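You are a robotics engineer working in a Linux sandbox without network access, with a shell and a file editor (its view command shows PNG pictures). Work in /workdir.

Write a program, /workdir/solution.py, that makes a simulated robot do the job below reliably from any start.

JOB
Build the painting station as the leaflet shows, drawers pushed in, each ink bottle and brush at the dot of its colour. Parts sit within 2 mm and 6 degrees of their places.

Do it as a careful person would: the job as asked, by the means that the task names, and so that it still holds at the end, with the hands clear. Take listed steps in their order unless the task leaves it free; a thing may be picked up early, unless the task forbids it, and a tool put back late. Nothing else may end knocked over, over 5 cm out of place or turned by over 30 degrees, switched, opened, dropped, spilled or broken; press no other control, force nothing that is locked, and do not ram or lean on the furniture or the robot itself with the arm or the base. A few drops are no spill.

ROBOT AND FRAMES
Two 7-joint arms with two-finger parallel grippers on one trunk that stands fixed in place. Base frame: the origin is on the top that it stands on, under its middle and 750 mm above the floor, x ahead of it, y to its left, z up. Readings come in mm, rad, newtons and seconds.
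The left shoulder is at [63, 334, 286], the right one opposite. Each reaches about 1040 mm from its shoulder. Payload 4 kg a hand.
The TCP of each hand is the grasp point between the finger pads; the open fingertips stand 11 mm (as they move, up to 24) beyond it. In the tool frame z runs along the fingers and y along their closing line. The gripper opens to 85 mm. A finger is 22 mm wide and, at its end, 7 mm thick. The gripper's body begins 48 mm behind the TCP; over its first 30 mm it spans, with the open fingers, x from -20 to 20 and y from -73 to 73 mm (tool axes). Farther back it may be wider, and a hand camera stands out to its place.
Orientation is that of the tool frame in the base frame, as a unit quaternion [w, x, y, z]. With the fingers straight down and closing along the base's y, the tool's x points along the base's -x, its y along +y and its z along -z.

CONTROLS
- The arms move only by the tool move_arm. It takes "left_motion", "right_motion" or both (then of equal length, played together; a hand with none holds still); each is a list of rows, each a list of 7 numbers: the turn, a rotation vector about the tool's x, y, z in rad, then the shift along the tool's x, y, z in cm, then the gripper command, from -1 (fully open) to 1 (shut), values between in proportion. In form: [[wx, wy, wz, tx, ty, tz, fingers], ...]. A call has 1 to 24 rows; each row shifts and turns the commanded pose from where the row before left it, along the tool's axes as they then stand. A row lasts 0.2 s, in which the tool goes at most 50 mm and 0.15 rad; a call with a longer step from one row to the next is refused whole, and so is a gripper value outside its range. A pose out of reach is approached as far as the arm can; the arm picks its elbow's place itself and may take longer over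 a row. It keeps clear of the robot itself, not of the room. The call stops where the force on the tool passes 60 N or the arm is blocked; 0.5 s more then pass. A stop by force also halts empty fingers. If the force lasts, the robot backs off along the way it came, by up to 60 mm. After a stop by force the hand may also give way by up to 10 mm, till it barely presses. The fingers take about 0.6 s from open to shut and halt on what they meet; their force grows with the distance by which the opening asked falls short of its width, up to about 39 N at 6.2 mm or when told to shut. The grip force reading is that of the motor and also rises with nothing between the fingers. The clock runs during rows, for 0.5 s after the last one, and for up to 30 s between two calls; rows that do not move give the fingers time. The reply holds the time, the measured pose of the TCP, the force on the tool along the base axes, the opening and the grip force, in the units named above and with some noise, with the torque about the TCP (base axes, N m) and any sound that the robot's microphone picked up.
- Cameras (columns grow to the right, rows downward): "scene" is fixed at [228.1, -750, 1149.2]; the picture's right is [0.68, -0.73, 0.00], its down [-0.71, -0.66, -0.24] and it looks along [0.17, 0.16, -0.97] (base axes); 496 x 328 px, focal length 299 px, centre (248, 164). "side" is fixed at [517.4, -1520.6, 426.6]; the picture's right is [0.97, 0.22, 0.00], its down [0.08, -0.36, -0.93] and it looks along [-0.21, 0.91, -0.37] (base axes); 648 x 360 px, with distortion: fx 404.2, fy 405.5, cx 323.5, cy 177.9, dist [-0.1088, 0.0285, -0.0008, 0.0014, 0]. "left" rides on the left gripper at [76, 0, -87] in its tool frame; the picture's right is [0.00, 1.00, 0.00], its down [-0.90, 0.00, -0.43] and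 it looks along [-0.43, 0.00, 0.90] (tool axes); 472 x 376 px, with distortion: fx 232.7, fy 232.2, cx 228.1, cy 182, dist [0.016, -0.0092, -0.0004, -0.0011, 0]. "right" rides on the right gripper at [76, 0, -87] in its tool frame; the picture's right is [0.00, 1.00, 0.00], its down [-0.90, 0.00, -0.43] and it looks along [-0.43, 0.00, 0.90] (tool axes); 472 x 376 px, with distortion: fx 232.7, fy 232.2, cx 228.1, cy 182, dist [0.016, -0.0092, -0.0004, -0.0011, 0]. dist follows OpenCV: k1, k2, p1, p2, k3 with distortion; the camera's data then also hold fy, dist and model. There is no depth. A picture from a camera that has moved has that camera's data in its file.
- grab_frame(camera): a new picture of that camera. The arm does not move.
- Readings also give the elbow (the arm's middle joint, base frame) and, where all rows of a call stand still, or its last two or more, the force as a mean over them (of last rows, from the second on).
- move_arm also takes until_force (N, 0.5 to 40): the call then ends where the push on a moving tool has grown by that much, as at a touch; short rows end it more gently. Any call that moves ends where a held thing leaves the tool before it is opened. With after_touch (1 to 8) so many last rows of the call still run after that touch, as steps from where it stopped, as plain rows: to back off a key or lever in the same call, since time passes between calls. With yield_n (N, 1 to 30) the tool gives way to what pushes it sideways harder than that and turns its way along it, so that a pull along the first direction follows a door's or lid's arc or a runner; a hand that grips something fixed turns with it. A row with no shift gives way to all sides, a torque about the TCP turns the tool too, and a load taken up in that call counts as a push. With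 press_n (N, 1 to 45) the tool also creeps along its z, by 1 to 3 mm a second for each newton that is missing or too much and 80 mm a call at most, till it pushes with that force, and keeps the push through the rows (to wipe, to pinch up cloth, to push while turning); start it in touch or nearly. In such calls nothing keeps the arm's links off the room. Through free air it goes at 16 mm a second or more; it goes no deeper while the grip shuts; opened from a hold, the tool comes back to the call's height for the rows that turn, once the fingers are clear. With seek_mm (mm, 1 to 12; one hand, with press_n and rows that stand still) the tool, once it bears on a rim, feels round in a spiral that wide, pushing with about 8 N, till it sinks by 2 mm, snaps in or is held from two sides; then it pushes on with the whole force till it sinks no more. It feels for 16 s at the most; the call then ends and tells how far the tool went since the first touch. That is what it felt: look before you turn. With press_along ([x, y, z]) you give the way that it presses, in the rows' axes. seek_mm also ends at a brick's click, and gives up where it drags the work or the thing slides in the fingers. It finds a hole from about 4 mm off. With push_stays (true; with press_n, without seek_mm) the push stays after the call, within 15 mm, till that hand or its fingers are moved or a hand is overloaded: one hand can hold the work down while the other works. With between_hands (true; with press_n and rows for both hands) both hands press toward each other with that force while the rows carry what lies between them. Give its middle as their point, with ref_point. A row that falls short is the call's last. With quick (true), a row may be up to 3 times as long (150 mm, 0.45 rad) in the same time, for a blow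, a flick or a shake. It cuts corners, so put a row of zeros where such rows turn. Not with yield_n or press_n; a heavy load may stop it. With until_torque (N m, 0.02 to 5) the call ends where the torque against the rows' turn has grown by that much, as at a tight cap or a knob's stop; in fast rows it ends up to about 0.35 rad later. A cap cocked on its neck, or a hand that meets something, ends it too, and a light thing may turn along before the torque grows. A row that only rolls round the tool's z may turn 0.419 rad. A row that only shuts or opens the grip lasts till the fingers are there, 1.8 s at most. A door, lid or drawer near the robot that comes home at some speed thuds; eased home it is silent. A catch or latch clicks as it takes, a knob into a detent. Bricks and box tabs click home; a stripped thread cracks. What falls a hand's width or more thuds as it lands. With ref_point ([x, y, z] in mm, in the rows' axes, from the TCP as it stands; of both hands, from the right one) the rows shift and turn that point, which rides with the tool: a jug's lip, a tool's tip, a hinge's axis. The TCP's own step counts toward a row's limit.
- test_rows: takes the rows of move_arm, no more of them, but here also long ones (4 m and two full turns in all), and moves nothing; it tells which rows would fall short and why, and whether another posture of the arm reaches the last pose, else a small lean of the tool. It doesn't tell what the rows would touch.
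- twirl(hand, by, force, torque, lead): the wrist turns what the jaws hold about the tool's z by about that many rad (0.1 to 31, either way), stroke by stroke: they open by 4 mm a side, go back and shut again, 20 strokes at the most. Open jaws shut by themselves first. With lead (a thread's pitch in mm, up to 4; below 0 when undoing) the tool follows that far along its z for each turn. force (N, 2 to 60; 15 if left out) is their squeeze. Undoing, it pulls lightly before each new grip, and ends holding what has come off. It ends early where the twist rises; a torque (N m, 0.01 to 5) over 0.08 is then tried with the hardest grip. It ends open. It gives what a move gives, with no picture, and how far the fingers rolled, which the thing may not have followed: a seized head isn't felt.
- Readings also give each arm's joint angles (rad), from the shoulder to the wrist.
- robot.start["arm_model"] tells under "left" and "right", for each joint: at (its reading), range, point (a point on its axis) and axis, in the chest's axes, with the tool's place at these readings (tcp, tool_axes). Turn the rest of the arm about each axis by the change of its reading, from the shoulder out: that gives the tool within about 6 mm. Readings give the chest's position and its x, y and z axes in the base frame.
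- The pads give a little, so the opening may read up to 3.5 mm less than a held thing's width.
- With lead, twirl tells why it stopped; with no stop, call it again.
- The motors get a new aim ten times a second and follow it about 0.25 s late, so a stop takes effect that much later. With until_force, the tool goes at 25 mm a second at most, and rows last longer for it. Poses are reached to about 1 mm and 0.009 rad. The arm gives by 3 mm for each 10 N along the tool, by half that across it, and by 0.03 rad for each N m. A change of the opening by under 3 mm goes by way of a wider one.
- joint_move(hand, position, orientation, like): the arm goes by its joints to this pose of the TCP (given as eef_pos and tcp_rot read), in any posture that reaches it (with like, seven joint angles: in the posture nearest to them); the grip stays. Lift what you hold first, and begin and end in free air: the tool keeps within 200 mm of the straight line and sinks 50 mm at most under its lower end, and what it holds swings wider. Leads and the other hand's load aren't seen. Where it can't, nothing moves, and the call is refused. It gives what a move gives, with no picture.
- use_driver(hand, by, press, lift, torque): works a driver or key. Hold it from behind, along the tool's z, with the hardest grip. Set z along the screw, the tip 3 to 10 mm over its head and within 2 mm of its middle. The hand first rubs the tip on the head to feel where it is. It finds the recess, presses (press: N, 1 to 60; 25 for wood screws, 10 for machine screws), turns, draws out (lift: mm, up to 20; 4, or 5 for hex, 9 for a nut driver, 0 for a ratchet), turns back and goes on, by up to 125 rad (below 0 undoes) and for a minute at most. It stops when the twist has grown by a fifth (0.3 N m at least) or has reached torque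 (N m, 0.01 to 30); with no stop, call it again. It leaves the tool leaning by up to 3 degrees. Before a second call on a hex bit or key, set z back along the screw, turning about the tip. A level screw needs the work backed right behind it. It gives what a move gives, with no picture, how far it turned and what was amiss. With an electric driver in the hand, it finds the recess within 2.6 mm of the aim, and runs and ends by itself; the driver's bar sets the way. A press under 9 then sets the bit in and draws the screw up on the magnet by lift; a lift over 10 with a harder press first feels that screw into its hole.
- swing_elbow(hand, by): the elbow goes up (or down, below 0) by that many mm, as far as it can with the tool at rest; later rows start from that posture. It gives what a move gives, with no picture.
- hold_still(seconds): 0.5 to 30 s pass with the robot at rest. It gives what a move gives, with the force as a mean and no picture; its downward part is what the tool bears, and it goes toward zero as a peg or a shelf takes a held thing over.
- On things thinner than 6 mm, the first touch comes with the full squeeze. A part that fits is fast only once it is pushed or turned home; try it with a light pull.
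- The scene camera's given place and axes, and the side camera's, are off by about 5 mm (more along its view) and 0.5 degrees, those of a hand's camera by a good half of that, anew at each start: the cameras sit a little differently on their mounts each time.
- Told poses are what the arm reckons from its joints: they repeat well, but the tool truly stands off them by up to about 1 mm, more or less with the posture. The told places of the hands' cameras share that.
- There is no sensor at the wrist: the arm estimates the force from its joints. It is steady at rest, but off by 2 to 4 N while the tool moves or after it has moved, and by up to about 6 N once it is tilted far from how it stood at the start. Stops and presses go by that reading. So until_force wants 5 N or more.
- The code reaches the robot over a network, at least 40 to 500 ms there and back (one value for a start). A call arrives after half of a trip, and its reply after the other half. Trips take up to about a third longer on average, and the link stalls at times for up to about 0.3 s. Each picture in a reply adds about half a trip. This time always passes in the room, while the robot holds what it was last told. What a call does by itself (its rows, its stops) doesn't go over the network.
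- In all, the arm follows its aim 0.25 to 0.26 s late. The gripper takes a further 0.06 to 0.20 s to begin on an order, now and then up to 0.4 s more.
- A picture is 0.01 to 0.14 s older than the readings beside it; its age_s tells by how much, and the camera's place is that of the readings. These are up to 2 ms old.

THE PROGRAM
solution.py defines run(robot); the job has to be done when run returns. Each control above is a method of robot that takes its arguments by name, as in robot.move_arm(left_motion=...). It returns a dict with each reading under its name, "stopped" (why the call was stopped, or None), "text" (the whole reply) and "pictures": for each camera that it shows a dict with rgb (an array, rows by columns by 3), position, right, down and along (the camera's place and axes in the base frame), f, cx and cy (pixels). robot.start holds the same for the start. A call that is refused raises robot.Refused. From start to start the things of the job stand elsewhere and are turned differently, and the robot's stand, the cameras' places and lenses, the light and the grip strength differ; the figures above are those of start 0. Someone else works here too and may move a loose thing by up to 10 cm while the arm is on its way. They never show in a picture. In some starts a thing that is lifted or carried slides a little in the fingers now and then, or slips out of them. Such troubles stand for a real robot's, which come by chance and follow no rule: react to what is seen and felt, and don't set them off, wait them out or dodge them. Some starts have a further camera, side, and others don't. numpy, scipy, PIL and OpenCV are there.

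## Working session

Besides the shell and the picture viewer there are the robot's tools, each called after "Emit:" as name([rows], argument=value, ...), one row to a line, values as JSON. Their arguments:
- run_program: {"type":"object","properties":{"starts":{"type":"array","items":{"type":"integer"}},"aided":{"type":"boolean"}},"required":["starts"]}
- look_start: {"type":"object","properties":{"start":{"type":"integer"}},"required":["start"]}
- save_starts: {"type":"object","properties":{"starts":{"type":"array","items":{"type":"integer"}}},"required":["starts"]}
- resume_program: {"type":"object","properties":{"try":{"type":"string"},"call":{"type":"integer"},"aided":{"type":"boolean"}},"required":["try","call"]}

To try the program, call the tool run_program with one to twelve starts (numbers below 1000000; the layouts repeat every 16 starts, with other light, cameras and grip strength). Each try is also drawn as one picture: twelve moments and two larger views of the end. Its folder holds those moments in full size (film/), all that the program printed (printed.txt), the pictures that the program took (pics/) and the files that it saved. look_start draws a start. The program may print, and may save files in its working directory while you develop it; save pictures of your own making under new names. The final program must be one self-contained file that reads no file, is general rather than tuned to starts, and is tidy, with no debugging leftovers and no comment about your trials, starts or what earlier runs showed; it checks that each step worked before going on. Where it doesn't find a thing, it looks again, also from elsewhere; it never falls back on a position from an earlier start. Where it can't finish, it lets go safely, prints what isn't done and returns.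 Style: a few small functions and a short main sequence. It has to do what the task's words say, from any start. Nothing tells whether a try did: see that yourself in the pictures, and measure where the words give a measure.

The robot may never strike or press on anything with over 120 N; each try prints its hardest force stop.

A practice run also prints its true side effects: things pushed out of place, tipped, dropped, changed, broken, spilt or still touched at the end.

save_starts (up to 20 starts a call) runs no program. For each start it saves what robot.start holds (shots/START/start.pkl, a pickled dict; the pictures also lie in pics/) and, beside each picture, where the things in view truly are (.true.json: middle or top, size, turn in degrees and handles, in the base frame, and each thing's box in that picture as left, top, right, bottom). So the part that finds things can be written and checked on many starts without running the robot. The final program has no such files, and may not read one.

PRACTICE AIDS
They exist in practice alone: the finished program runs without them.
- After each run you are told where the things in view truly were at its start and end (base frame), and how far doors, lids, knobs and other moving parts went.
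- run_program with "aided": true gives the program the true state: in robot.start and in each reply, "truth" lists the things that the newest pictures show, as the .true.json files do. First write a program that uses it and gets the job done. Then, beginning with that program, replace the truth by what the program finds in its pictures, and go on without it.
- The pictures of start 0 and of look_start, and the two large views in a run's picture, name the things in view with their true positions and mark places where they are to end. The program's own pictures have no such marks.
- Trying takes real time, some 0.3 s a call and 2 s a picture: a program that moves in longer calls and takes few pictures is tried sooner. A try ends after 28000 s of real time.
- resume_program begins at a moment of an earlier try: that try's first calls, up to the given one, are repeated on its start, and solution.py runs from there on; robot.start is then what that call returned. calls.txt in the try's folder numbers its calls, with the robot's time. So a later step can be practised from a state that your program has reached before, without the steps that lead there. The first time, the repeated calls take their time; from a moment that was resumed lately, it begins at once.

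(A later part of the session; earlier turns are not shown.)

```bash
cd /workdir && cat src/g_job.py
```

```text
# ---------------------------------------------------------------- the work

WORK_AREA = (100, 620), (-1170, -130)
SURVEY = [(x, y) for x, ys in ((270, (-960, -720, -500, -280)), (430, (-280, -500, -720, -960))) for y in ys]
DRAWER_SET_DOWN, DRAWER_LET_GO = 61, (34, 41, 48)
CLEAR = 230
# How far a gripped part may well be off: across the pads, between them and upward, then about these axes.
RESTING, SLIDING, SLIPPED = (.4, 1.5, .1, .3, .2, 2), (.2, .3, 2, .3, 2, .2), (3, .3, 10, .3, 15, .3)


class Bench:
    """What is known of the things on the table, and how the hand looks for them."""

    def __init__(self, robot):
        self.arm, self.parts, self.base = Arm(robot), leaflet(), Thing('base', BASE)
        self.things = [self.base, Thing('rack', RACK), Thing('block', BLOCK),
                       *sorted(self.parts, key=lambda part: part.shape in (DRAWER, POST))]
        self.mat = self.held = self.hold = self.held_width = None

    def place_of(self, thing):
        if thing is self.held:
            return self.arm.tool @ self.hold
        return self.base.at @ thing.goal if thing.fitted else thing.at

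    def others(self, *but):
        """The shapes and poses of all things found so far, but for these."""
        return [(thing.shape, self.place_of(thing)) for thing in self.things if thing not in but and thing.at is not None]

    def loose(self):
        return [thing for thing in self.things[1:] if not thing.fitted and thing is not self.held]

    def stand(self):
        """The pose of the leaflet's stand: behind the mat, and behind whatever has fallen there."""
        corners = carry(self.mat[1], self.mat[0].corners)
        edge, middle = np.sort(corners[:, 0])[:4].mean(), corners[:, 1].mean()
        x, y, z = np.vstack([corners, *(carry(at, shape.corners) for shape, at in self.others())]).T
        foot = (x + STAND_SLOPE * z)[np.abs(y - middle) < 330].min() - 3
        return pose((np.clip(foot, edge - 50, edge - 20), middle, 0))

    def obstacles(self, *but):
        fixed = [(COLUMN, pose((*self.arm.shoulder[:2], 0)))]
        return fixed + ([self.mat, (STAND, self.stand())] if self.mat else []) + self.others(self.held, *but)

    def hover(self, target):
        """Brings the hand over the target pose: empty, high above everything; with a part, low and slowly."""
        arm, pace = self.arm, .5 if self.held else 1
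        path, load, spare = arm.arc(target, pace), hand_skin(round(arm.width if self.held else arm.opening)), 15
        floor = 80 if not self.held and norm(target[:2, 3] - arm.tool[:2, 3]) > 70 else 0
        if self.held:
            load = np.vstack([load, carry(self.hold, self.held.shape.skin)])
            overhang = carry(self.place_of(self.held), self.held.shape.middle) - arm.tool[:3, 3]
            spare += min(norm(overhang[:2]), 20)
        heights, rows = Heights(self.obstacles(), 10, floor), np.arange(len(path))
        needs = np.array([at[2, 3] + spare - heights.gap(at, load) for at in path])
        levels = (needs - (10 if self.held else 0) * (np.abs(rows - rows[:, None]) - 2).clip(0)).max(1)
        path = [raised(at, max(0, level - at[2, 3])) for at, level in zip(path, levels)]
        arm.go(path[0], *path, pace=pace * 1.15)
        arm.unwind()

    def look_at(self, place, distance=235, yaw=0):
        """A view from above, the hand leaning as much as its reach demands."""
        x, y = np.subtract(place[:2], self.arm.shoulder[:2])
        leans = (pose((*place[:2], MAT), unit(np.array([y, -x, 0])) * lean) for lean in range(-20, 45, 5))
        self.hover(min((at @ spin(180 + yaw) @ DOWN @ pose(-UP * distance) for at in leans),
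                       key=lambda tool: self.arm.strain(tool) + angle(tool[:3, 2], -UP) / 25))
        return self.arm.look()

    def orbit(self, place, distance):
        """Views of a place from all round, by rolls of the wrist."""
        x, y = np.subtract(place[:2], self.arm.shoulder[:2])
        rolls = (135, 45, -45, -135)[::1 if self.arm.angles[6] > 0 else -1]
        return [self.look_at(place, distance, np.degrees(np.arctan2(y, x)) + roll) for roll in rolls]

    def charts(self, near):
        """Charts from fresh views: first of the stretch around a place, then of the whole table."""
        x, y = np.clip(near[:2], (230, -1050), (480, -230))
        self.arm.opening = self.arm.opening if self.held else 85
        yield Chart(self.orbit((x, y), 165), (x - 170, x + 170), (y - 170, y + 170))
        yield Chart([self.look_at(place) for place in SURVEY], *WORK_AREA)

    def update(self, chart, wanted=None):
        """Checks the loose things that the chart's views show, and looks for those that are not where they were."""
        hints = {}
        for thing in self.loose():
            if thing.at is not None and in_view(thing.shape, thing.at, chart.views, self.others(thing)):
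                hints[thing] = thing.at
                at, value = locate(thing.shape, thing.at, chart.views, self.others(thing), self.mat)
                thing.at = at if value > SURE else None
        for thing in self.loose():
            if thing.at is None:
                search = Search(chart, thing.shape, self.others(thing), self.mat, Heights(self.obstacles(thing), 4))
                search.consider([hints[thing]] if thing in hints else [])
                search.on_table()
                if thing is wanted and search.value < .8:
                    search.anywhere()
                thing.at = search.at

    def survey(self):
        """Finds the base, measures the camera's mount over it, and finds everything else."""
        arm = self.arm
        arm.go(raised(arm.tool, max(0, 350 - arm.tool[2, 3])))
        for _ in range(3):
            views = [self.look_at(place) for place in SURVEY]
            arm.camera.mat = mat_colour(views)
            chart = Chart(views, *WORK_AREA)
            self.mat = chart.find_mat()
            self.base.at = chart.find_base(self.mat)
            if self.calibrate():
                chart = Chart(views, *WORK_AREA)
                self.mat = chart.find_mat()
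                return self.update(chart)
        raise Trouble('the base was not found')

    def calibrate(self):
        views = self.orbit(self.base.at[:3, 3], 131)
        flat = tip_over(self.base.at[:3, 2], UP) @ self.base.at
        flat[:3, 3] = *self.base.at[:2, 3], MAT
        self.base.at = calibrate(self.arm.camera, views, flat)
        return min(agreement(BASE, self.base.at, [view]) for view in views) > .7

    def search(self, thing, near):
        for chart in self.charts(near):
            self.update(chart, thing)
            if thing.at is not None and score(thing.shape, thing.at, chart.views, self.others(thing)) > .62:
                break
        if thing.at is None:
            raise Trouble(f'the {thing.name} was not found')

    def search_base(self):
        """Finds the base again, with what has been built on it."""
        before = self.base.at
        for chart in self.charts(before[:3, 3]):
            for self.base.at in (before, chart.find_base(self.mat)):
                self.base.at, value = locate(BASE, self.base.at, chart.views, self.others(self.base), self.mat, 6, 5)
                if value > .6:
                    return
        self.base.at = before

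    def measure_hold(self, view, spread):
        """Measures how the part lies in the fingers; gives how well the view bears that out."""
        if abs(self.arm.width - self.held_width) > 3.5:
            raise Trouble('it is not in the fingers')
        value, self.hold = self.fit_hold(view, spread, 6)
        return value

    def fit_hold(self, view, spread, reach, side=0, down=0, swing=0):
        """A part slides between the pads or pivots there."""
        shape, others, tool = self.held.shape, self.others(self.held), view.tool
        across = spin(np.degrees(np.arctan2(-tool[0, 1], tool[1, 1])))
        pivot = pose(carry(tool, UP * (fingertip(self.held_width) - 8))) @ across
        at = fit(shape, tool @ self.hold, [view], spread, others, reach, pivot, (side, 0, -down, 0, swing, 0))
        return agreement(shape, at, [view], others), inv(tool) @ at

    def track_hold(self, view):
        """Measures the hold of a part that hangs free, however far it has slid; gives the view's support for it."""
        before, value = self.hold, self.measure_hold(view, SLIDING)
        best = value + (.12 if rows_between(before, self.hold) < .2 else .02), self.hold
        for enough, sides, swings in ((.82, [0], range(-24, 25, 8)), (.7, (-8, 0, 8), range(-96, 97, 8))):
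            if best[0] < enough:
                guesses = itertools.product(sides, (-6, 0, 6, 12), swings)
                best = max([best, *(self.fit_hold(view, SLIPPED, 8, *guess) for guess in guesses)], key=lambda pair: pair[0])
        value, self.hold = best
        return value

    def measure_goal(self, part, view):
        """The part's goal, measured against the base or, for a bottle, the deck."""
        others = self.others(self.base)
        fits = [fit(BASE, self.base.at, [view], (off, off, .3, .15, .15, off / 2), others, 2.5 * off) for off in (2, 5, 8)]
        values = [agreement(BASE, at, [view], others) + bonus for at, bonus in zip(fits, (0, -.15, -.15))]
        at = fits[np.argmax(values)]
        if max(values) < .45:
            self.search_base()
            raise Trouble('the base was not where it had been')
        self.base.at = at
        if 'bottle' not in part.name:
            return at @ part.goal
        deck = next(thing for thing in self.parts if thing.shape is DECK)
        at = fit(DECK, self.place_of(deck), [view], (1, 1, .3, .15, .15, .7), self.others(deck), 4)
        return at @ inv(deck.goal) @ part.goal

    def sits(self, part, view):
        """Whether the view shows the part at its goal; notes where it is seen."""
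        goal, others = self.measure_goal(part, view), self.others(part)
        part.at = fit(part.shape, goal, [view], (1, 1, .3, .7, .7, 1), others, 3)
        off = carry(inv(goal) @ part.at, part.shape.middle) - part.shape.middle
        return norm(off) < 2.5 and agreement(part.shape, part.at, [view], others) > .4


class Builder(Bench):
    """Takes parts and fits them."""

    def goals(self, part):
        """Where the part may be let go; for a drawer also where it slides in from."""
        goal = self.base.at @ part.goal
        if part.shape is not DRAWER:
            return [[goal]]
        planner = Planner(self.arm, part, self.obstacles(part))
        ends = [DRAWER_LET_GO[0], *(end for end in DRAWER_LET_GO[1:] if planner.push(goal, end + 1))]
        return [[goal @ pose((0, -out, 0)) for out in (end, DRAWER_SET_DOWN)] for end in ends]

    def plan(self, part, detour=False):
        """The part's next move; it has no target if there is none."""
        goals, planner = self.goals(part), Planner(self.arm, part, self.obstacles(part))
        if self.held:
            return planner.move([Move(0, self.arm.tool, self.hold, self.held_width)], goals, detour)
        moves = (planner.move(planner.grasps(part.at, grips, OPEN_TO_TAKE * share), goals)
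                 for share in (1, .5, .25) for grips in (part.grips, part.spare_grips))
        return next((move for move in moves if move.target is not None), Move())

    def next_to_take(self, part):
        """The part itself or else a loose one that stands where it has to go, or that hems it in."""
        places, margins = self.goals(part)[0], [6]
        if part.at is not None and self.plan(part).target is None:
            places, margins = [*places, part.at], [6, 16, 30, 50]
        for margin, other in itertools.product(margins, self.loose()):
            if other.grips and other is not part and other.at is not None:
                heights = Heights([(other.shape, other.at)], margin)
                if min(heights.gap(at, part.shape.points) for at in places) < -2:
                    return other
        return part

    def sight(self, part):
        """Looks at a part from where it is to be taken, and in doubt from all round; gives the move for it."""
        if part.at is None:
            self.search(part, self.arm.tool[:3, 3])
        for enough in (SURE, .5):
            move = self.plan(part)
            if move.target is not None:
                self.arm.opening = min(move.opening + 15, 85)
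                self.hover(move.tool @ pose(-UP * 70))
                at, value = locate(part.shape, part.at, [self.arm.look()], self.others(part), self.mat, 4, 6)
                if value > enough and angle(at[:3, 2], part.at[:3, 2]) < 6:
                    part.at = at
                    return self.plan(part)
            self.search(part, carry(part.at, part.shape.middle))
        return Move()

    def take(self, part):
        """Grips a part and lifts it clear."""
        arm, move = self.arm, self.sight(part)
        if move.target is None:
            raise Trouble('no grip reaches it')
        arm.opening = move.opening
        self.hover(raised(move.tool, 40))
        if not arm.follow([move.tool], .14, until_force=10):
            raise Trouble('the fingers met something beside it')
        arm.set_fingers(0)
        view = arm.look()
        self.held, self.hold, self.held_width = part, inv(arm.tool) @ move.tool @ move.hold, move.width
        self.measure_hold(view, RESTING)

    def tool_for(self, at):
        return at @ inv(self.hold)

    def let_go(self):
        self.held.at, self.held = self.place_of(self.held), None
        self.arm.set_fingers(self.arm.width + OPEN_TO_LEAVE)
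        self.arm.go(raised(self.arm.tool, 50), pace=.5)

    def check_hold(self, enough=0):
        """Makes sure that the part still lies in the fingers as planned; gives the view."""
        before, view = self.hold, self.arm.look()
        if self.track_hold(view) < enough or rows_between(before, self.hold) > .6:
            raise Trouble('it has shifted in the fingers')
        return view

    def lower_to(self, at):
        if not self.arm.follow([self.tool_for(at)], .14, until_force=10):
            raise Trouble('it met something on the way down')
        return self.check_hold()

    def set_down(self, at):
        self.hover(self.tool_for(raised(at, 20)))
        self.check_hold()
        self.lower_to(raised(at, 20))
        self.arm.follow([self.tool_for(raised(at, z)) for z in (8, -3)], .1, until_force=6)
        self.let_go()

    def put_away(self):
        """Sets the held part down on the mat, on one of its sides or else as it hangs."""
        planner, grasp = Planner(self.arm, self.held, self.obstacles()), Move(0, self.arm.tool, self.hold, self.held_width)
        hanging = planner.rests([pose(turn=turn_of(self.place_of(self.held)))])
        for rests in (planner.rests(self.held.rests), hanging, [raised(at, 15) for at in hanging]):
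            target = cheapest(planner.best([grasp], rest) for rest in rests).target
            if target is not None:
                return self.set_down(target)
        raise Trouble('there is no way to set it down')

    def line_up(self, part, offset, heights):
        """Lowers the held part in stages toward its goal, so offset, measuring both at each; gives that target."""
        target = self.base.at @ part.goal @ offset
        self.hover(self.tool_for(raised(target, heights[0] + 15)))
        target = self.measure_goal(part, self.check_hold(.5)) @ offset
        for height in heights:
            target = self.measure_goal(part, self.lower_to(raised(target, height))) @ offset
        return target

    def is_home(self, target):
        off = inv(target) @ self.place_of(self.held)
        return off[2, 3] < 2.5 and angle(off[:3, 2], UP) < 6

    def insert(self, part, turn):
        """Puts the held part into its holes and presses it home."""
        arm, target = self.arm, self.line_up(part, turn, [part.sink + 35, part.sink + 7])
        entry = self.tool_for(raised(target, part.sink + 2))
        arm.follow([entry, entry, self.tool_for(raised(target, -3))], .14, until_force=8)
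        if not self.is_home(target) and 'brush' not in part.name:
            arm.feel_in()
        self.measure_hold(arm.look(), SLIDING)
        if not self.is_home(target):
            raise Trouble('it did not go in')
        self.let_go()

    def slide_in(self, drawer, out):
        """Sets the drawer down before its bay and slides it in as far as the fingers allow."""
        arm = self.arm
        start = self.line_up(drawer, pose((0, -DRAWER_SET_DOWN, 0)), [55, 8])
        end = start @ pose((0, DRAWER_SET_DOWN - out, 0))
        if not arm.follow([self.tool_for(raised(at, .5)) for at in (start, start, end)], .14, until_force=10):
            arm.go(self.tool_for(raised(start, 1)), pace=.2)
            raise Trouble('it did not go in')
        self.let_go()

    def in_bay(self, drawer):
        if drawer is self.held or drawer.at is None:
            return False
        off = inv(self.base.at @ drawer.goal) @ drawer.at
        return norm(off[[0, 2], 3]) < 4 and -52 < off[1, 3] < 4 and norm(turn_of(off)) < 10

    def push_home(self, drawer):
        """Pushes the drawer's knob with the side of the shut fingers."""
        arm, goal = self.arm, self.base.at @ drawer.goal
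        push = Planner(arm, drawer, self.obstacles(drawer)).push(goal, max(-(inv(goal) @ drawer.at)[1, 3], 15))
        if push is None:
            raise Trouble('its knob is out of reach')
        start, end = push
        arm.opening = 0
        self.hover(raised(start, 40))
        arm.follow([start, start, end], .14, until_force=10)
        back = pose(-8 * goal[:3, 1]) @ arm.tool
        arm.opening = 20
        arm.go(back, raised(back, 50), pace=.5)

    def confirm(self, part, view):
        """Notes whether the part sits at its goal; in doubt it is looked for and looked at again."""
        part.fitted = self.sits(part, view)
        if not part.fitted:
            self.search(part, part.at[:3, 3])
            part.fitted = self.sits(part, self.look_at((self.base.at @ part.goal)[:3, 3]))

    def advance(self, part, detour):
        """Makes the part's next move: onto the station, or to the mat for another grip."""
        if part.shape is DRAWER and self.in_bay(part):
            self.push_home(part)
            return self.confirm(part, self.arm.look())
        if not self.held:
            self.take(self.next_to_take(part))
        target = self.plan(part, detour).target if self.held is part else None
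        if target is None:
            return self.put_away()
        offset = inv(self.base.at @ part.goal) @ target
        if abs(offset[0, 3]) + abs(offset[2, 3]) > .01:
            self.set_down(target)
        elif part.shape is DRAWER:
            self.slide_in(part, -offset[1, 3])
        else:
            self.insert(part, offset)
            self.confirm(part, self.arm.look())

    def recover(self):
        """Gets the hand into free air after a step has failed."""
        arm = self.arm
        arm.follow([arm.tool] * 3)
        if self.held and abs(arm.width - self.held_width) > 3.5:
            self.held.at = self.held = None
        if not self.held:
            arm.opening = min(max(arm.opening, arm.width + OPEN_TO_LEAVE), 85)
        arm.follow([arm.tool, arm.tool, raised(arm.tool, np.clip(CLEAR - arm.tool[2, 3], 0, 30))], .3)

    def fit_part(self, part):
        failures = 0
        for _ in range(16):
            if part.fitted or failures > 7:
                break
            try:
                self.advance(part, detour=failures >= 3)
                failures = 0
            except Trouble as trouble:
                print(f'{part.name}: {trouble}')
                failures += 1
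                self.recover()
        if not part.fitted:
            raise Trouble(f'the {part.name} could not be fitted')

    def inspect(self):
        """Checks that the things standing loose in the station are still in their places."""
        view = self.look_at(self.base.at[:3, 3])
        for part in self.parts:
            if part.shape.round and part.shape is not POST:
                self.confirm(part, view)

    def withdraw(self):
        """Leaves the hand empty and well above the table."""
        for _ in range(3):
            with contextlib.suppress(Trouble):
                self.recover()
                if self.held:
                    self.put_away()
                return self.arm.go(raised(self.arm.tool, max(0, CLEAR - self.arm.tool[2, 3])))


def run(robot):
    make_room(robot)
    builder = Builder(robot)
    try:
        builder.survey()
        for _ in range(3):
            for part in builder.parts:
                builder.fit_part(part)
            builder.inspect()
            if all(part.fitted for part in builder.parts):
                return
    except Trouble as trouble:
        print(f'Stopped: {trouble}.')
    builder.withdraw()
    print('Not done:', ', '.join(part.name for part in builder.parts if not part.fitted) or 'the last check')
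```

```bash
cd /workdir && cat dev/mk.py dev/hook.py dev/t36.py dev/t37.py dev/h.py dev/lg.py dev/show.py
```

```text
import glob,sys
src=''.join(open(f).read() for f in sorted(glob.glob('/workdir/src/?_*.py')))
if 'final' not in sys.argv: src+=open('/workdir/dev/hook.py').read()
for a in sys.argv[1:]:
    if '=' in a: src+=a+'\n'
compile(src,'s','exec'); open('/workdir/solution.py','w').write(src); print(len(src.splitlines()),'lines')


# ================= dev hook
import pickle as _p, time as _t, sys as _s, traceback as _tb, builtins as _b, os as _os
np.set_printoptions(precision=2, suppress=True, linewidth=200)
_S = dict(n=0, bench=None, calls=0, time=0, truth=None, last=None)
_LOG = open('log.txt', 'w')
def print(*a):
    _b.print('[%d %ds c%d]' % (_S['n'], _S['time'], _S['calls']), *a, file=_LOG, flush=True)
class _Robot:
    def __init__(s, r): s.r, s.start, s.Refused = r, r.start, r.Refused
    def __getattr__(s, name):
        def call(**k):
            o = getattr(s.r, name)(**k); _S['calls'] += 1; _S['time'] = o.get('time', _S['time']); _S['truth'] = o.get('truth', _S['truth'])
            if name != 'grab_frame':
                _S['last'] = {a: b for a, b in o.items() if a != 'pictures'}
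                if name != 'move_arm': print('     ', name, np.degrees(o['right_joint angles']).round())
                if o.get('stopped') and 'until_force' not in k and 'seek_mm' not in k: print('      stopped:', o['stopped'])
                for l in o['text'].split('\n'):
                    if any(w in l.lower() for w in ('sound', 'heard', 'short', 'thud', 'click')): print('      text:', l[:150])
            return o
        return call
def _state(b):
    return dict(at=[t.at for t in b.things], fitted=[t.fitted for t in b.things], held=None if b.held is None else b.things.index(b.held), hold=b.hold, held_width=b.held_width,
                mat=None if b.mat is None else (b.mat[0].corners.max(0), b.mat[1]), told=b.arm.camera.told, mount=b.arm.camera.mount, green=b.arm.camera.mat,
                width=b.arm.width, opening=b.arm.opening, shoulder=b.arm.shoulder, calls=_S['calls'], angles=b.arm.angles)
_look = Arm.look
def _logged_look(self):
    v = _look(self); f = _s._getframe(1)
    tag = f.f_code.co_name + ('<' + f.f_back.f_code.co_name)
    _p.dump(dict(picture=v.picture, state=_state(_S['bench']), tag=tag, truth=_S['truth'], last=_S['last']), open('v%03d.pkl' % _S['n'], 'wb')); _S['n'] += 1
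    return v
Arm.look = _logged_look
_init = Bench.__init__
def _logged_init(self, robot): _init(self, robot); _S['bench'] = self
Bench.__init__ = _logged_init
_plan = Builder.plan
def _logged_plan(self, part, *a):
    m = _plan(self, part, *a)
    if m.target is not None and _s._getframe(1).f_locals.get('value', 0) > .5: print('   plan', part.name, part.at[:3, 3].round(1), 'score %.2f cost %.1f tilt %.0f/%.0f' % (_s._getframe(1).f_locals['value'], m.cost, angle(m.tool[:3, 2], -UP), angle((m.target @ inv(m.hold))[:3, 2], -UP)))
    return m
Builder.plan = _logged_plan
_mh = Bench.measure_hold
def _logged_mh(self, view, *a, **k):
    h = self.hold; r = _mh(self, view, *a, **k); d = self.hold @ inv(h); d[:3, 3] = self.hold[:3, 3] - h[:3, 3]
    print('   hold', d[:3, 3].round(2), turn_of(d).round(1), 'agree %.2f' % agreement(self.held.shape, view.tool @ self.hold, [view], self.others(self.held))); return r
Bench.measure_hold = _logged_mh
_mg = Bench.measure_goal
def _logged_mg(self, part, view):
    g0 = self.base.at @ part.goal; g = _mg(self, part, view); d = inv(g0) @ g
    print('   goal', d[:3, 3].round(2), turn_of(d).round(1), 'agree %.2f' % agreement(BASE, self.base.at, [view], self.others(self.base))); return g
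Bench.measure_goal = _logged_mg
def _wrap(cls, name, before=None, after=None):
    f = getattr(cls, name)
    def g(self, *a, **k):
        if before: before(self, *a, **k)
        r = f(self, *a, **k)
        if after: r2 = after(self, r, *a, **k); r = r if r2 is None else r2
        return r
    setattr(cls, name, g)
_wrap(Builder, 'fit_part', lambda s, p: p.fitted or print(p.name))
_wrap(Builder, 'inspect', lambda s: print('inspect'))
_wrap(Builder, 'put_away', lambda s: print('   put: away'))
def _th(s, v): _S['h'] = s.hold
def _th2(s, r, v):
    d = s.hold @ inv(_S['h'])
    if rows_between(_S['h'], s.hold) > .2: print('   slid:', (carry(d, [0, 0, 12]) - [0, 0, 12]).round(1), turn_of(d).round(1), 'agree %.2f' % agreement(s.held.shape, v.tool @ s.hold, [v], s.others(s.held)))
_wrap(Bench, 'track_hold', _th, _th2)
_wrap(Builder, 'is_home', after=lambda s, r, t: print('   seat', (inv(t) @ s.place_of(s.held))[:3, 3].round(2), turn_of(inv(t) @ s.place_of(s.held)).round(1), bool(s.arm.stopped)))
_wrap(Arm, 'feel_in', after=lambda s, r: print('   feel:', s.stopped, '|', [l for l in _S['last']['text'].split('\n') if not l.startswith(('left_', 'right_', 'time', 'chest'))]))
def _sits(s, r, p, v):
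    off = inv(s.base.at @ p.goal) @ p.at
    print('   sits', (carry(off, p.shape.middle) - p.shape.middle).round(2), turn_of(off).round(1), round(agreement(p.shape, p.at, [v], s.others(p)), 2), r)
_wrap(Bench, 'sits', after=_sits)
_wrap(Bench, 'search', lambda s, t, near: print('   search:', t.name), lambda s, r, t, near: print('   found:', carry(t.at, t.shape.middle).round(), t.at[:3, 2].round(1), 'err', min([round(norm(x['centre'] - carry(t.at, t.shape.middle))) for x in _S['truth'] or () if all(w in x['name'] for w in t.name.split())], default='?')))
_wrap(Bench, 'search_base', lambda s: print('   search: base'))
_wrap(Builder, 'set_down', lambda s, at: print('   relay'))
_rng, _biased = np.random.default_rng(1), set()
def _bias(s, r, p, offset, heights):
    if BIAS and p.shape is not DRAWER and id(p) not in _biased:
        _biased.add(id(p)); return r @ spin(_rng.uniform(0, 360)) @ pose((BIAS, 0, 0)) @ pose(turn=(0, 0, 0)) if p.shape.round else pose((*(BIAS * unit(_rng.normal(size=2))), 0)) @ r
_wrap(Builder, 'line_up', after=lambda s, r, p, o, h: _bias(s, r, p, o, h) if not p.shape.round else (lambda t: None if t is None else pose(t[:3, 3] - r[:3, 3]) @ r)(_bias(s, r, p, o, h)))
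BIAS = 0
DROP = 0
_dropped = set()
_lu = Builder.line_up
def _drop_lu(s, p, offset, heights):
    if DROP and id(p) not in _dropped:
        _dropped.add(id(p)); rng = np.random.default_rng(int(abs(s.base.at[0, 3]) * 1000) + len(_dropped))
        if rng.random() < DROP:
            a = s.arm; go = a.go; f = rng.uniform(.15, 1.1)
            def cut(*poses, **k):
                a.go = go; path = [a.tool]
                for t in poses: path += straight(path[-1], t)
                n = max(1, min(int(len(path) * f), len(path) - 1)); path = (path + [path[-1]] * 3)[:n + 3]
                rows = [[*np.radians(turn_of(inv(x) @ y)).tolist(), *((inv(x) @ y)[:3, 3] / 10).tolist(), 1.] for x, y in zip(path, path[1:])]
                for r in rows[-3:]: r[6] = max(-1., 1 - (a.width + 14) / 42.5)
                first = len(rows) % 24
                for part in ([rows[:first]] if first else []) + [rows[k:k + 24] for k in range(first, len(rows), 24)]: a.note(a.robot.move_arm(right_motion=part))
                a.follow([a.tool] * 4)
                print('   DROP:', p.name, 'f %.2f' % f, a.tool[:3, 3].round()); raise Trouble('dropped')
            a.go = cut
    return _lu(s, p, offset, heights)
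_fp, _lost = Builder.fit_part, set()
def _fp2(s, p):
    if not DROP: return _fp(s, p)
    if id(p) in _lost: return
    try: _fp(s, p)
    except Trouble as t:
        print('   GAVE UP:', t); _lost.add(id(p)); s.withdraw()
        if not p.shape.round: raise
Builder.fit_part = _fp2
Builder.line_up = _drop_lu
_run = run
def run(robot):
    t0 = _t.time()
    try: _run(_Robot(robot))
    except Exception: print(_tb.format_exc()); _b.print(_tb.format_exc()[-90:])
    print('end, real', round(_t.time() - t0), 'cpu', round(_t.process_time()))
# t36.py run:n:part ... : orbit search then plan (cached pose)
from h import *
C='/workdir/dev/found.pkl'; cache=pickle.load(open(C,'rb')) if os.path.exists(C) else {}
for a in sys.argv[1:]:
    r,n,k=a.split(':'); n=int(n); b,_,d=restore(r,n); p=b.parts[int(k)]
    if a not in cache:
        recs=[pickle.load(open(f'{rundir(r)}/v{i:03d}.pkl','rb')) for i in range(n,n+4)]
        views=[View(b.arm.camera,x['picture'],x['state']['width']) for x in recs]; p.at=None
        c=np.mean([carry(v.tool,[0,0,(v.tool[2,3]-9)/-v.tool[2,2]]) for v in views],0)
        b.update(Chart(views,(c[0]-170,c[0]+170),(c[1]-170,c[1]+170)),p); cache[a]=p.at; pickle.dump(cache,open(C,'wb'))
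    p.at=cache[a]; t0=time.time(); m=b.plan(p)
    print(a,p.name,carry(p.at,p.shape.middle).round(),'stand',b.stand()[:2,3].round(),'%.0fs'%(time.time()-t0),'NONE' if m.target is None else ('cost %.1f'%m.cost,m.width,m.opening,'tilt %.0f'%angle(m.tool[:3,2],-UP),'to',carry(m.target,p.shape.middle).round(),m.target[2,:3].round(1)),flush=True)
from h import *
import collections
cache=pickle.load(open('/workdir/dev/found.pkl','rb'))
for a in sys.argv[1:]:
    r,n,k=a.split(':'); b,_,d=restore(r,int(n)); p=b.parts[int(k)]; p.at=at=cache[a]
    O=b.obstacles(p); pl=Planner(b.arm,p,O); own=Heights([(p.shape,raised(at,4))],2); print(a,at[:3].round(2).tolist())
    singles=[(n,Heights([o],2)) for n,o in zip(['column','mat','stand']+[t.name for t in b.things if t.at is not None and t is not p],O)]
    if p.shape.round: at=at@spin(np.degrees(np.arctan2(at[2,1],at[2,0])))
    for width,depth,aim in p.grips+p.spare_grips:
        why=collections.Counter()
        for turn in p.turns:
          for lean in (-8,8,*range(-180,180,15)):
            tool=at@turn@aim@tilt(lean)@pose(UP*(depth-fingertip(width)))
            if not hangs_down(tool): continue
            pads=np.vstack(fingers(width)[0:3:2]); tool=raised(tool,max(0,1.8-pl.tight.gap(tool,pads))); bite=(at@turn@aim)[2,3]-carry(tool,pads)[:,2].min()
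            if bite<1: why['bite%.0f'%np.clip(bite,-3,1)]+=1
            elif own.gap(tool,hand_skin(width+7))<0: why['own']+=1
            elif b.arm.strain(tool)+b.arm.strain(raised(tool,100))==np.inf: why['reach']+=1
            else: why[' '.join(n for n,h in singles if min(h.gap(tool,hand_skin(w)) for w in (width,width+7))<.5) or 'OK']+=1
        print('   ',width,aim[:3,3],dict(why))
    G=pl.grasps(p.at,p.grips+p.spare_grips,7); print('   grasps',len(G),'rests ok',[sum(pl.best(G,x).cost<np.inf for x in pl.rests([t])) for t in p.rests],pl.rests(p.rests)[0][:3,3])
import sys, glob, pickle, types, time, os
import numpy as np, cv2
sys.path.insert(0,'/workdir')
from tools import mont
np.set_printoptions(precision=2,suppress=True,linewidth=170)
def build():
    src=''.join(open(f).read() for f in sorted(glob.glob('/workdir/src/?_*.py')))
    t='/workdir/dev/sol%d.tmp'%os.getpid(); open(t,'w').write(src); os.replace(t,'/workdir/dev/sol.py')
build()
sys.path.insert(0,'/workdir/dev')
from sol import *
import sol
RUNS=sorted(glob.glob('/workdir/runs/012_start*'))+['/workdir/runs/010_start98','/workdir/runs/010_start100','/workdir/runs/011_start96']
def tool_of(o):
    q=o['right_tcp_rot']; return pose(o['right_eef_pos'],Rotation.from_quat([*q[1:],q[0]]).as_rotvec(degrees=True))
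def rd(run,i): return pickle.load(open(f'{run}/o{i:03d}.pkl','rb'))
def loadrun(run,ids):
    os_=[rd(run,i) for i in ids]
    st=pickle.load(open('/workdir/shots/1/start.pkl','rb'))
    cam=Camera(tool_of(os_[0]['last']),os_[0]['pictures']['right']) if 'last' in os_[0] else Camera(tool_of(st),st['pictures']['right'])
    return cam,[View(cam,o['pictures']['right'],o['last']['right_width'] if 'last' in o else 85) for o in os_]
def draw(view,items,s=3,box=None,others=()):
    im=np.ascontiguousarray(np.asarray(view.picture['rgb'])[...,::-1]); im=(255*(im/255)**.75).astype(np.uint8)
    im=cv2.resize(im,None,fx=s,fy=s,interpolation=cv2.INTER_CUBIC)
    m=cv2.resize(view.free,None,fx=s,fy=s,interpolation=cv2.INTER_NEAREST); im[cv2.Canny((m*255).astype(np.uint8),50,100)>0]=(255,128,0)
    for shape,at in items:
        e=Edges(view,shape,at,[o for o in list(items)+list(others) if o[1] is not at],2); px=view.project(carry(at,e.points)); ok=(abs(e.misses(at))<.8)&(e.weights>.1)
        for p,k in zip(px,ok): cv2.circle(im,tuple(int(v) for v in (((p+.5)*s-.5)*16).round()),14 if s>2 else 8,(255,255,255) if k else (0,0,255),-1,16,4)
    if box is not None:
        c=view.project(np.array(box[0],float)); r=box[1]; im=cv2.getRectSubPix(im,(2*r*s,2*r*s),tuple(float(v) for v in (c+.5)*s))
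    return im
KIND={'station base':BASE,'station upright':UPRIGHT,'bottle deck':DECK,'little drawer':DRAWER,'rail post':POST,'brush rail':RAIL,'water pot':POT}
for k in INKS: KIND[k+' ink bottle']=bottle_shape(k)
KIND['red mop brush']=brush_shape('red')
def tpose(t):
    s=KIND[t['name']]; return pose(t['centre'])@spin(t['yaw'])@pose(-s.middle)
class _R: start=pickle.load(open('/workdir/shots/0/start.pkl','rb'))
def rundir(r): return sorted(glob.glob('/workdir/runs/%s*'%r))[-1]
def restore(r,n):
    """-> bench, view, record"""
    d=pickle.load(open(f'{rundir(r)}/v{n:03d}.pkl','rb')); s=d['state']; b=Builder(_R); b.held_width=s.get('held_width',s['width']); cam=b.arm.camera
    cam.told,cam.mount,cam.mat=s['told'],s['mount'],s['green']
    for t,at,f in zip(b.things,s['at'],s['fitted']): t.at,t.fitted=at,f
    b.held=None if s['held'] is None else b.things[s['held']]; b.hold=s['hold']
    if s['mat']: b.mat=(holder_shape(s['mat'][0][0]*2,s['mat'][0][1]*2,9,9),s['mat'][1])
    b.arm.width,b.arm.opening,b.arm.angles=s['width'],s['opening'],s['angles']
    v=View(cam,d['picture'],s['width']); b.arm.tool=v.tool
    return b,v,d
def label(im,t): cv2.putText(im,t,(4,14),0,.5,(0,255,255),1,16); return im
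# lg.py run [brief] : compact log
import sys,re,glob
for run in sorted(glob.glob('/workdir/runs/%s*'%sys.argv[1])):
    out=''; brief='brief' in sys.argv
    for l in open(run+'/log.txt'):
        m=re.match(r'\[(\d+) (\d+)s c(\d+)\] +(.*)',l)
        if not m: out+='\n'+l.rstrip()[:150]; continue
        n,t,c,r=m.groups(); w=r.split()[0]; N=[float(x) for x in re.findall(r'-?\d+\.?\d*',r)]; f=lambda v:','.join(('%.1f'%x).replace('0.0','0').replace('-0,','0,') for x in v)
        if w in('hold_still',): continue
        if w=='joint_move': out+='' if brief else ' JM'
        elif w=='relay': out+=' R'
        elif w=='feel:': out+=' F' if brief else ' F<'+r[6:260]+'>'
        elif w=='plan': out+=f' P{N[-4]*100:.0f} z{N[-5]:.0f} t{N[-2]:.0f}/{N[-1]:.0f}' if not brief or N[-4]<.65 else ''
        elif w=='hold': out+=f' h({f(N[:3])};{f(N[4:5])}){N[6]*100:.0f}' if (not brief and (max(map(abs,N[:5]))>.45)) or N[6]<.55 or max(map(abs,N[:5]))>2.5 else '' if brief else f' h{N[6]*100:.0f}'
        elif w=='goal': out+=f' g({f(N[:3])}){N[6]*100:.0f}' if max(map(abs,N[:3]))>(1.8 if brief else .7) or N[6]<.7 else ''
        elif w=='seat': out+=f' S({f(N[:3])})'+('!' if 'True' in r else '') if not brief or max(map(abs,N[:3]))>1.8 else ''
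        elif w=='push': out+=f' U({f(N[:3])})'+('!' if 'True' in r else '') if not brief or 'True' in r else ''
        elif w=='sits': out+=f' V({f(N[:3])}){N[6]*100:.0f}' if not brief or N[6]<.6 or max(map(abs,N[:3]))>1.3 else ''
        elif ':' in r or w=='end,': out+=f' <{n} {t}s {r[:90]}>'
        else: out+=('; ' if brief else '\n')+f'{n} {r[:3]}'
    print('==',run[14:],out)
# show.py run n n n ... [s=2] [c=3] [raw] [box=l,t,r,b]
from h import *
o=dict(a.split('=') for a in sys.argv[2:] if '=' in a); s=int(o.get('s',1)); ims=[]
for n in [int(a) for a in sys.argv[2:] if a.isdigit()]:
    b,v,d=restore(sys.argv[1],n); im=draw(v,[] if 'raw' in sys.argv else b.others(),s)
    if 'box' in o: l,t,r,bt=[int(x)*s for x in o['box'].split(',')]; im=im[t:bt,l:r].copy()
    ims.append(label(im,f"{n} {d['tag']}"))
mont(ims,'/workdir/v/a.png',int(o.get('c',3)))
```

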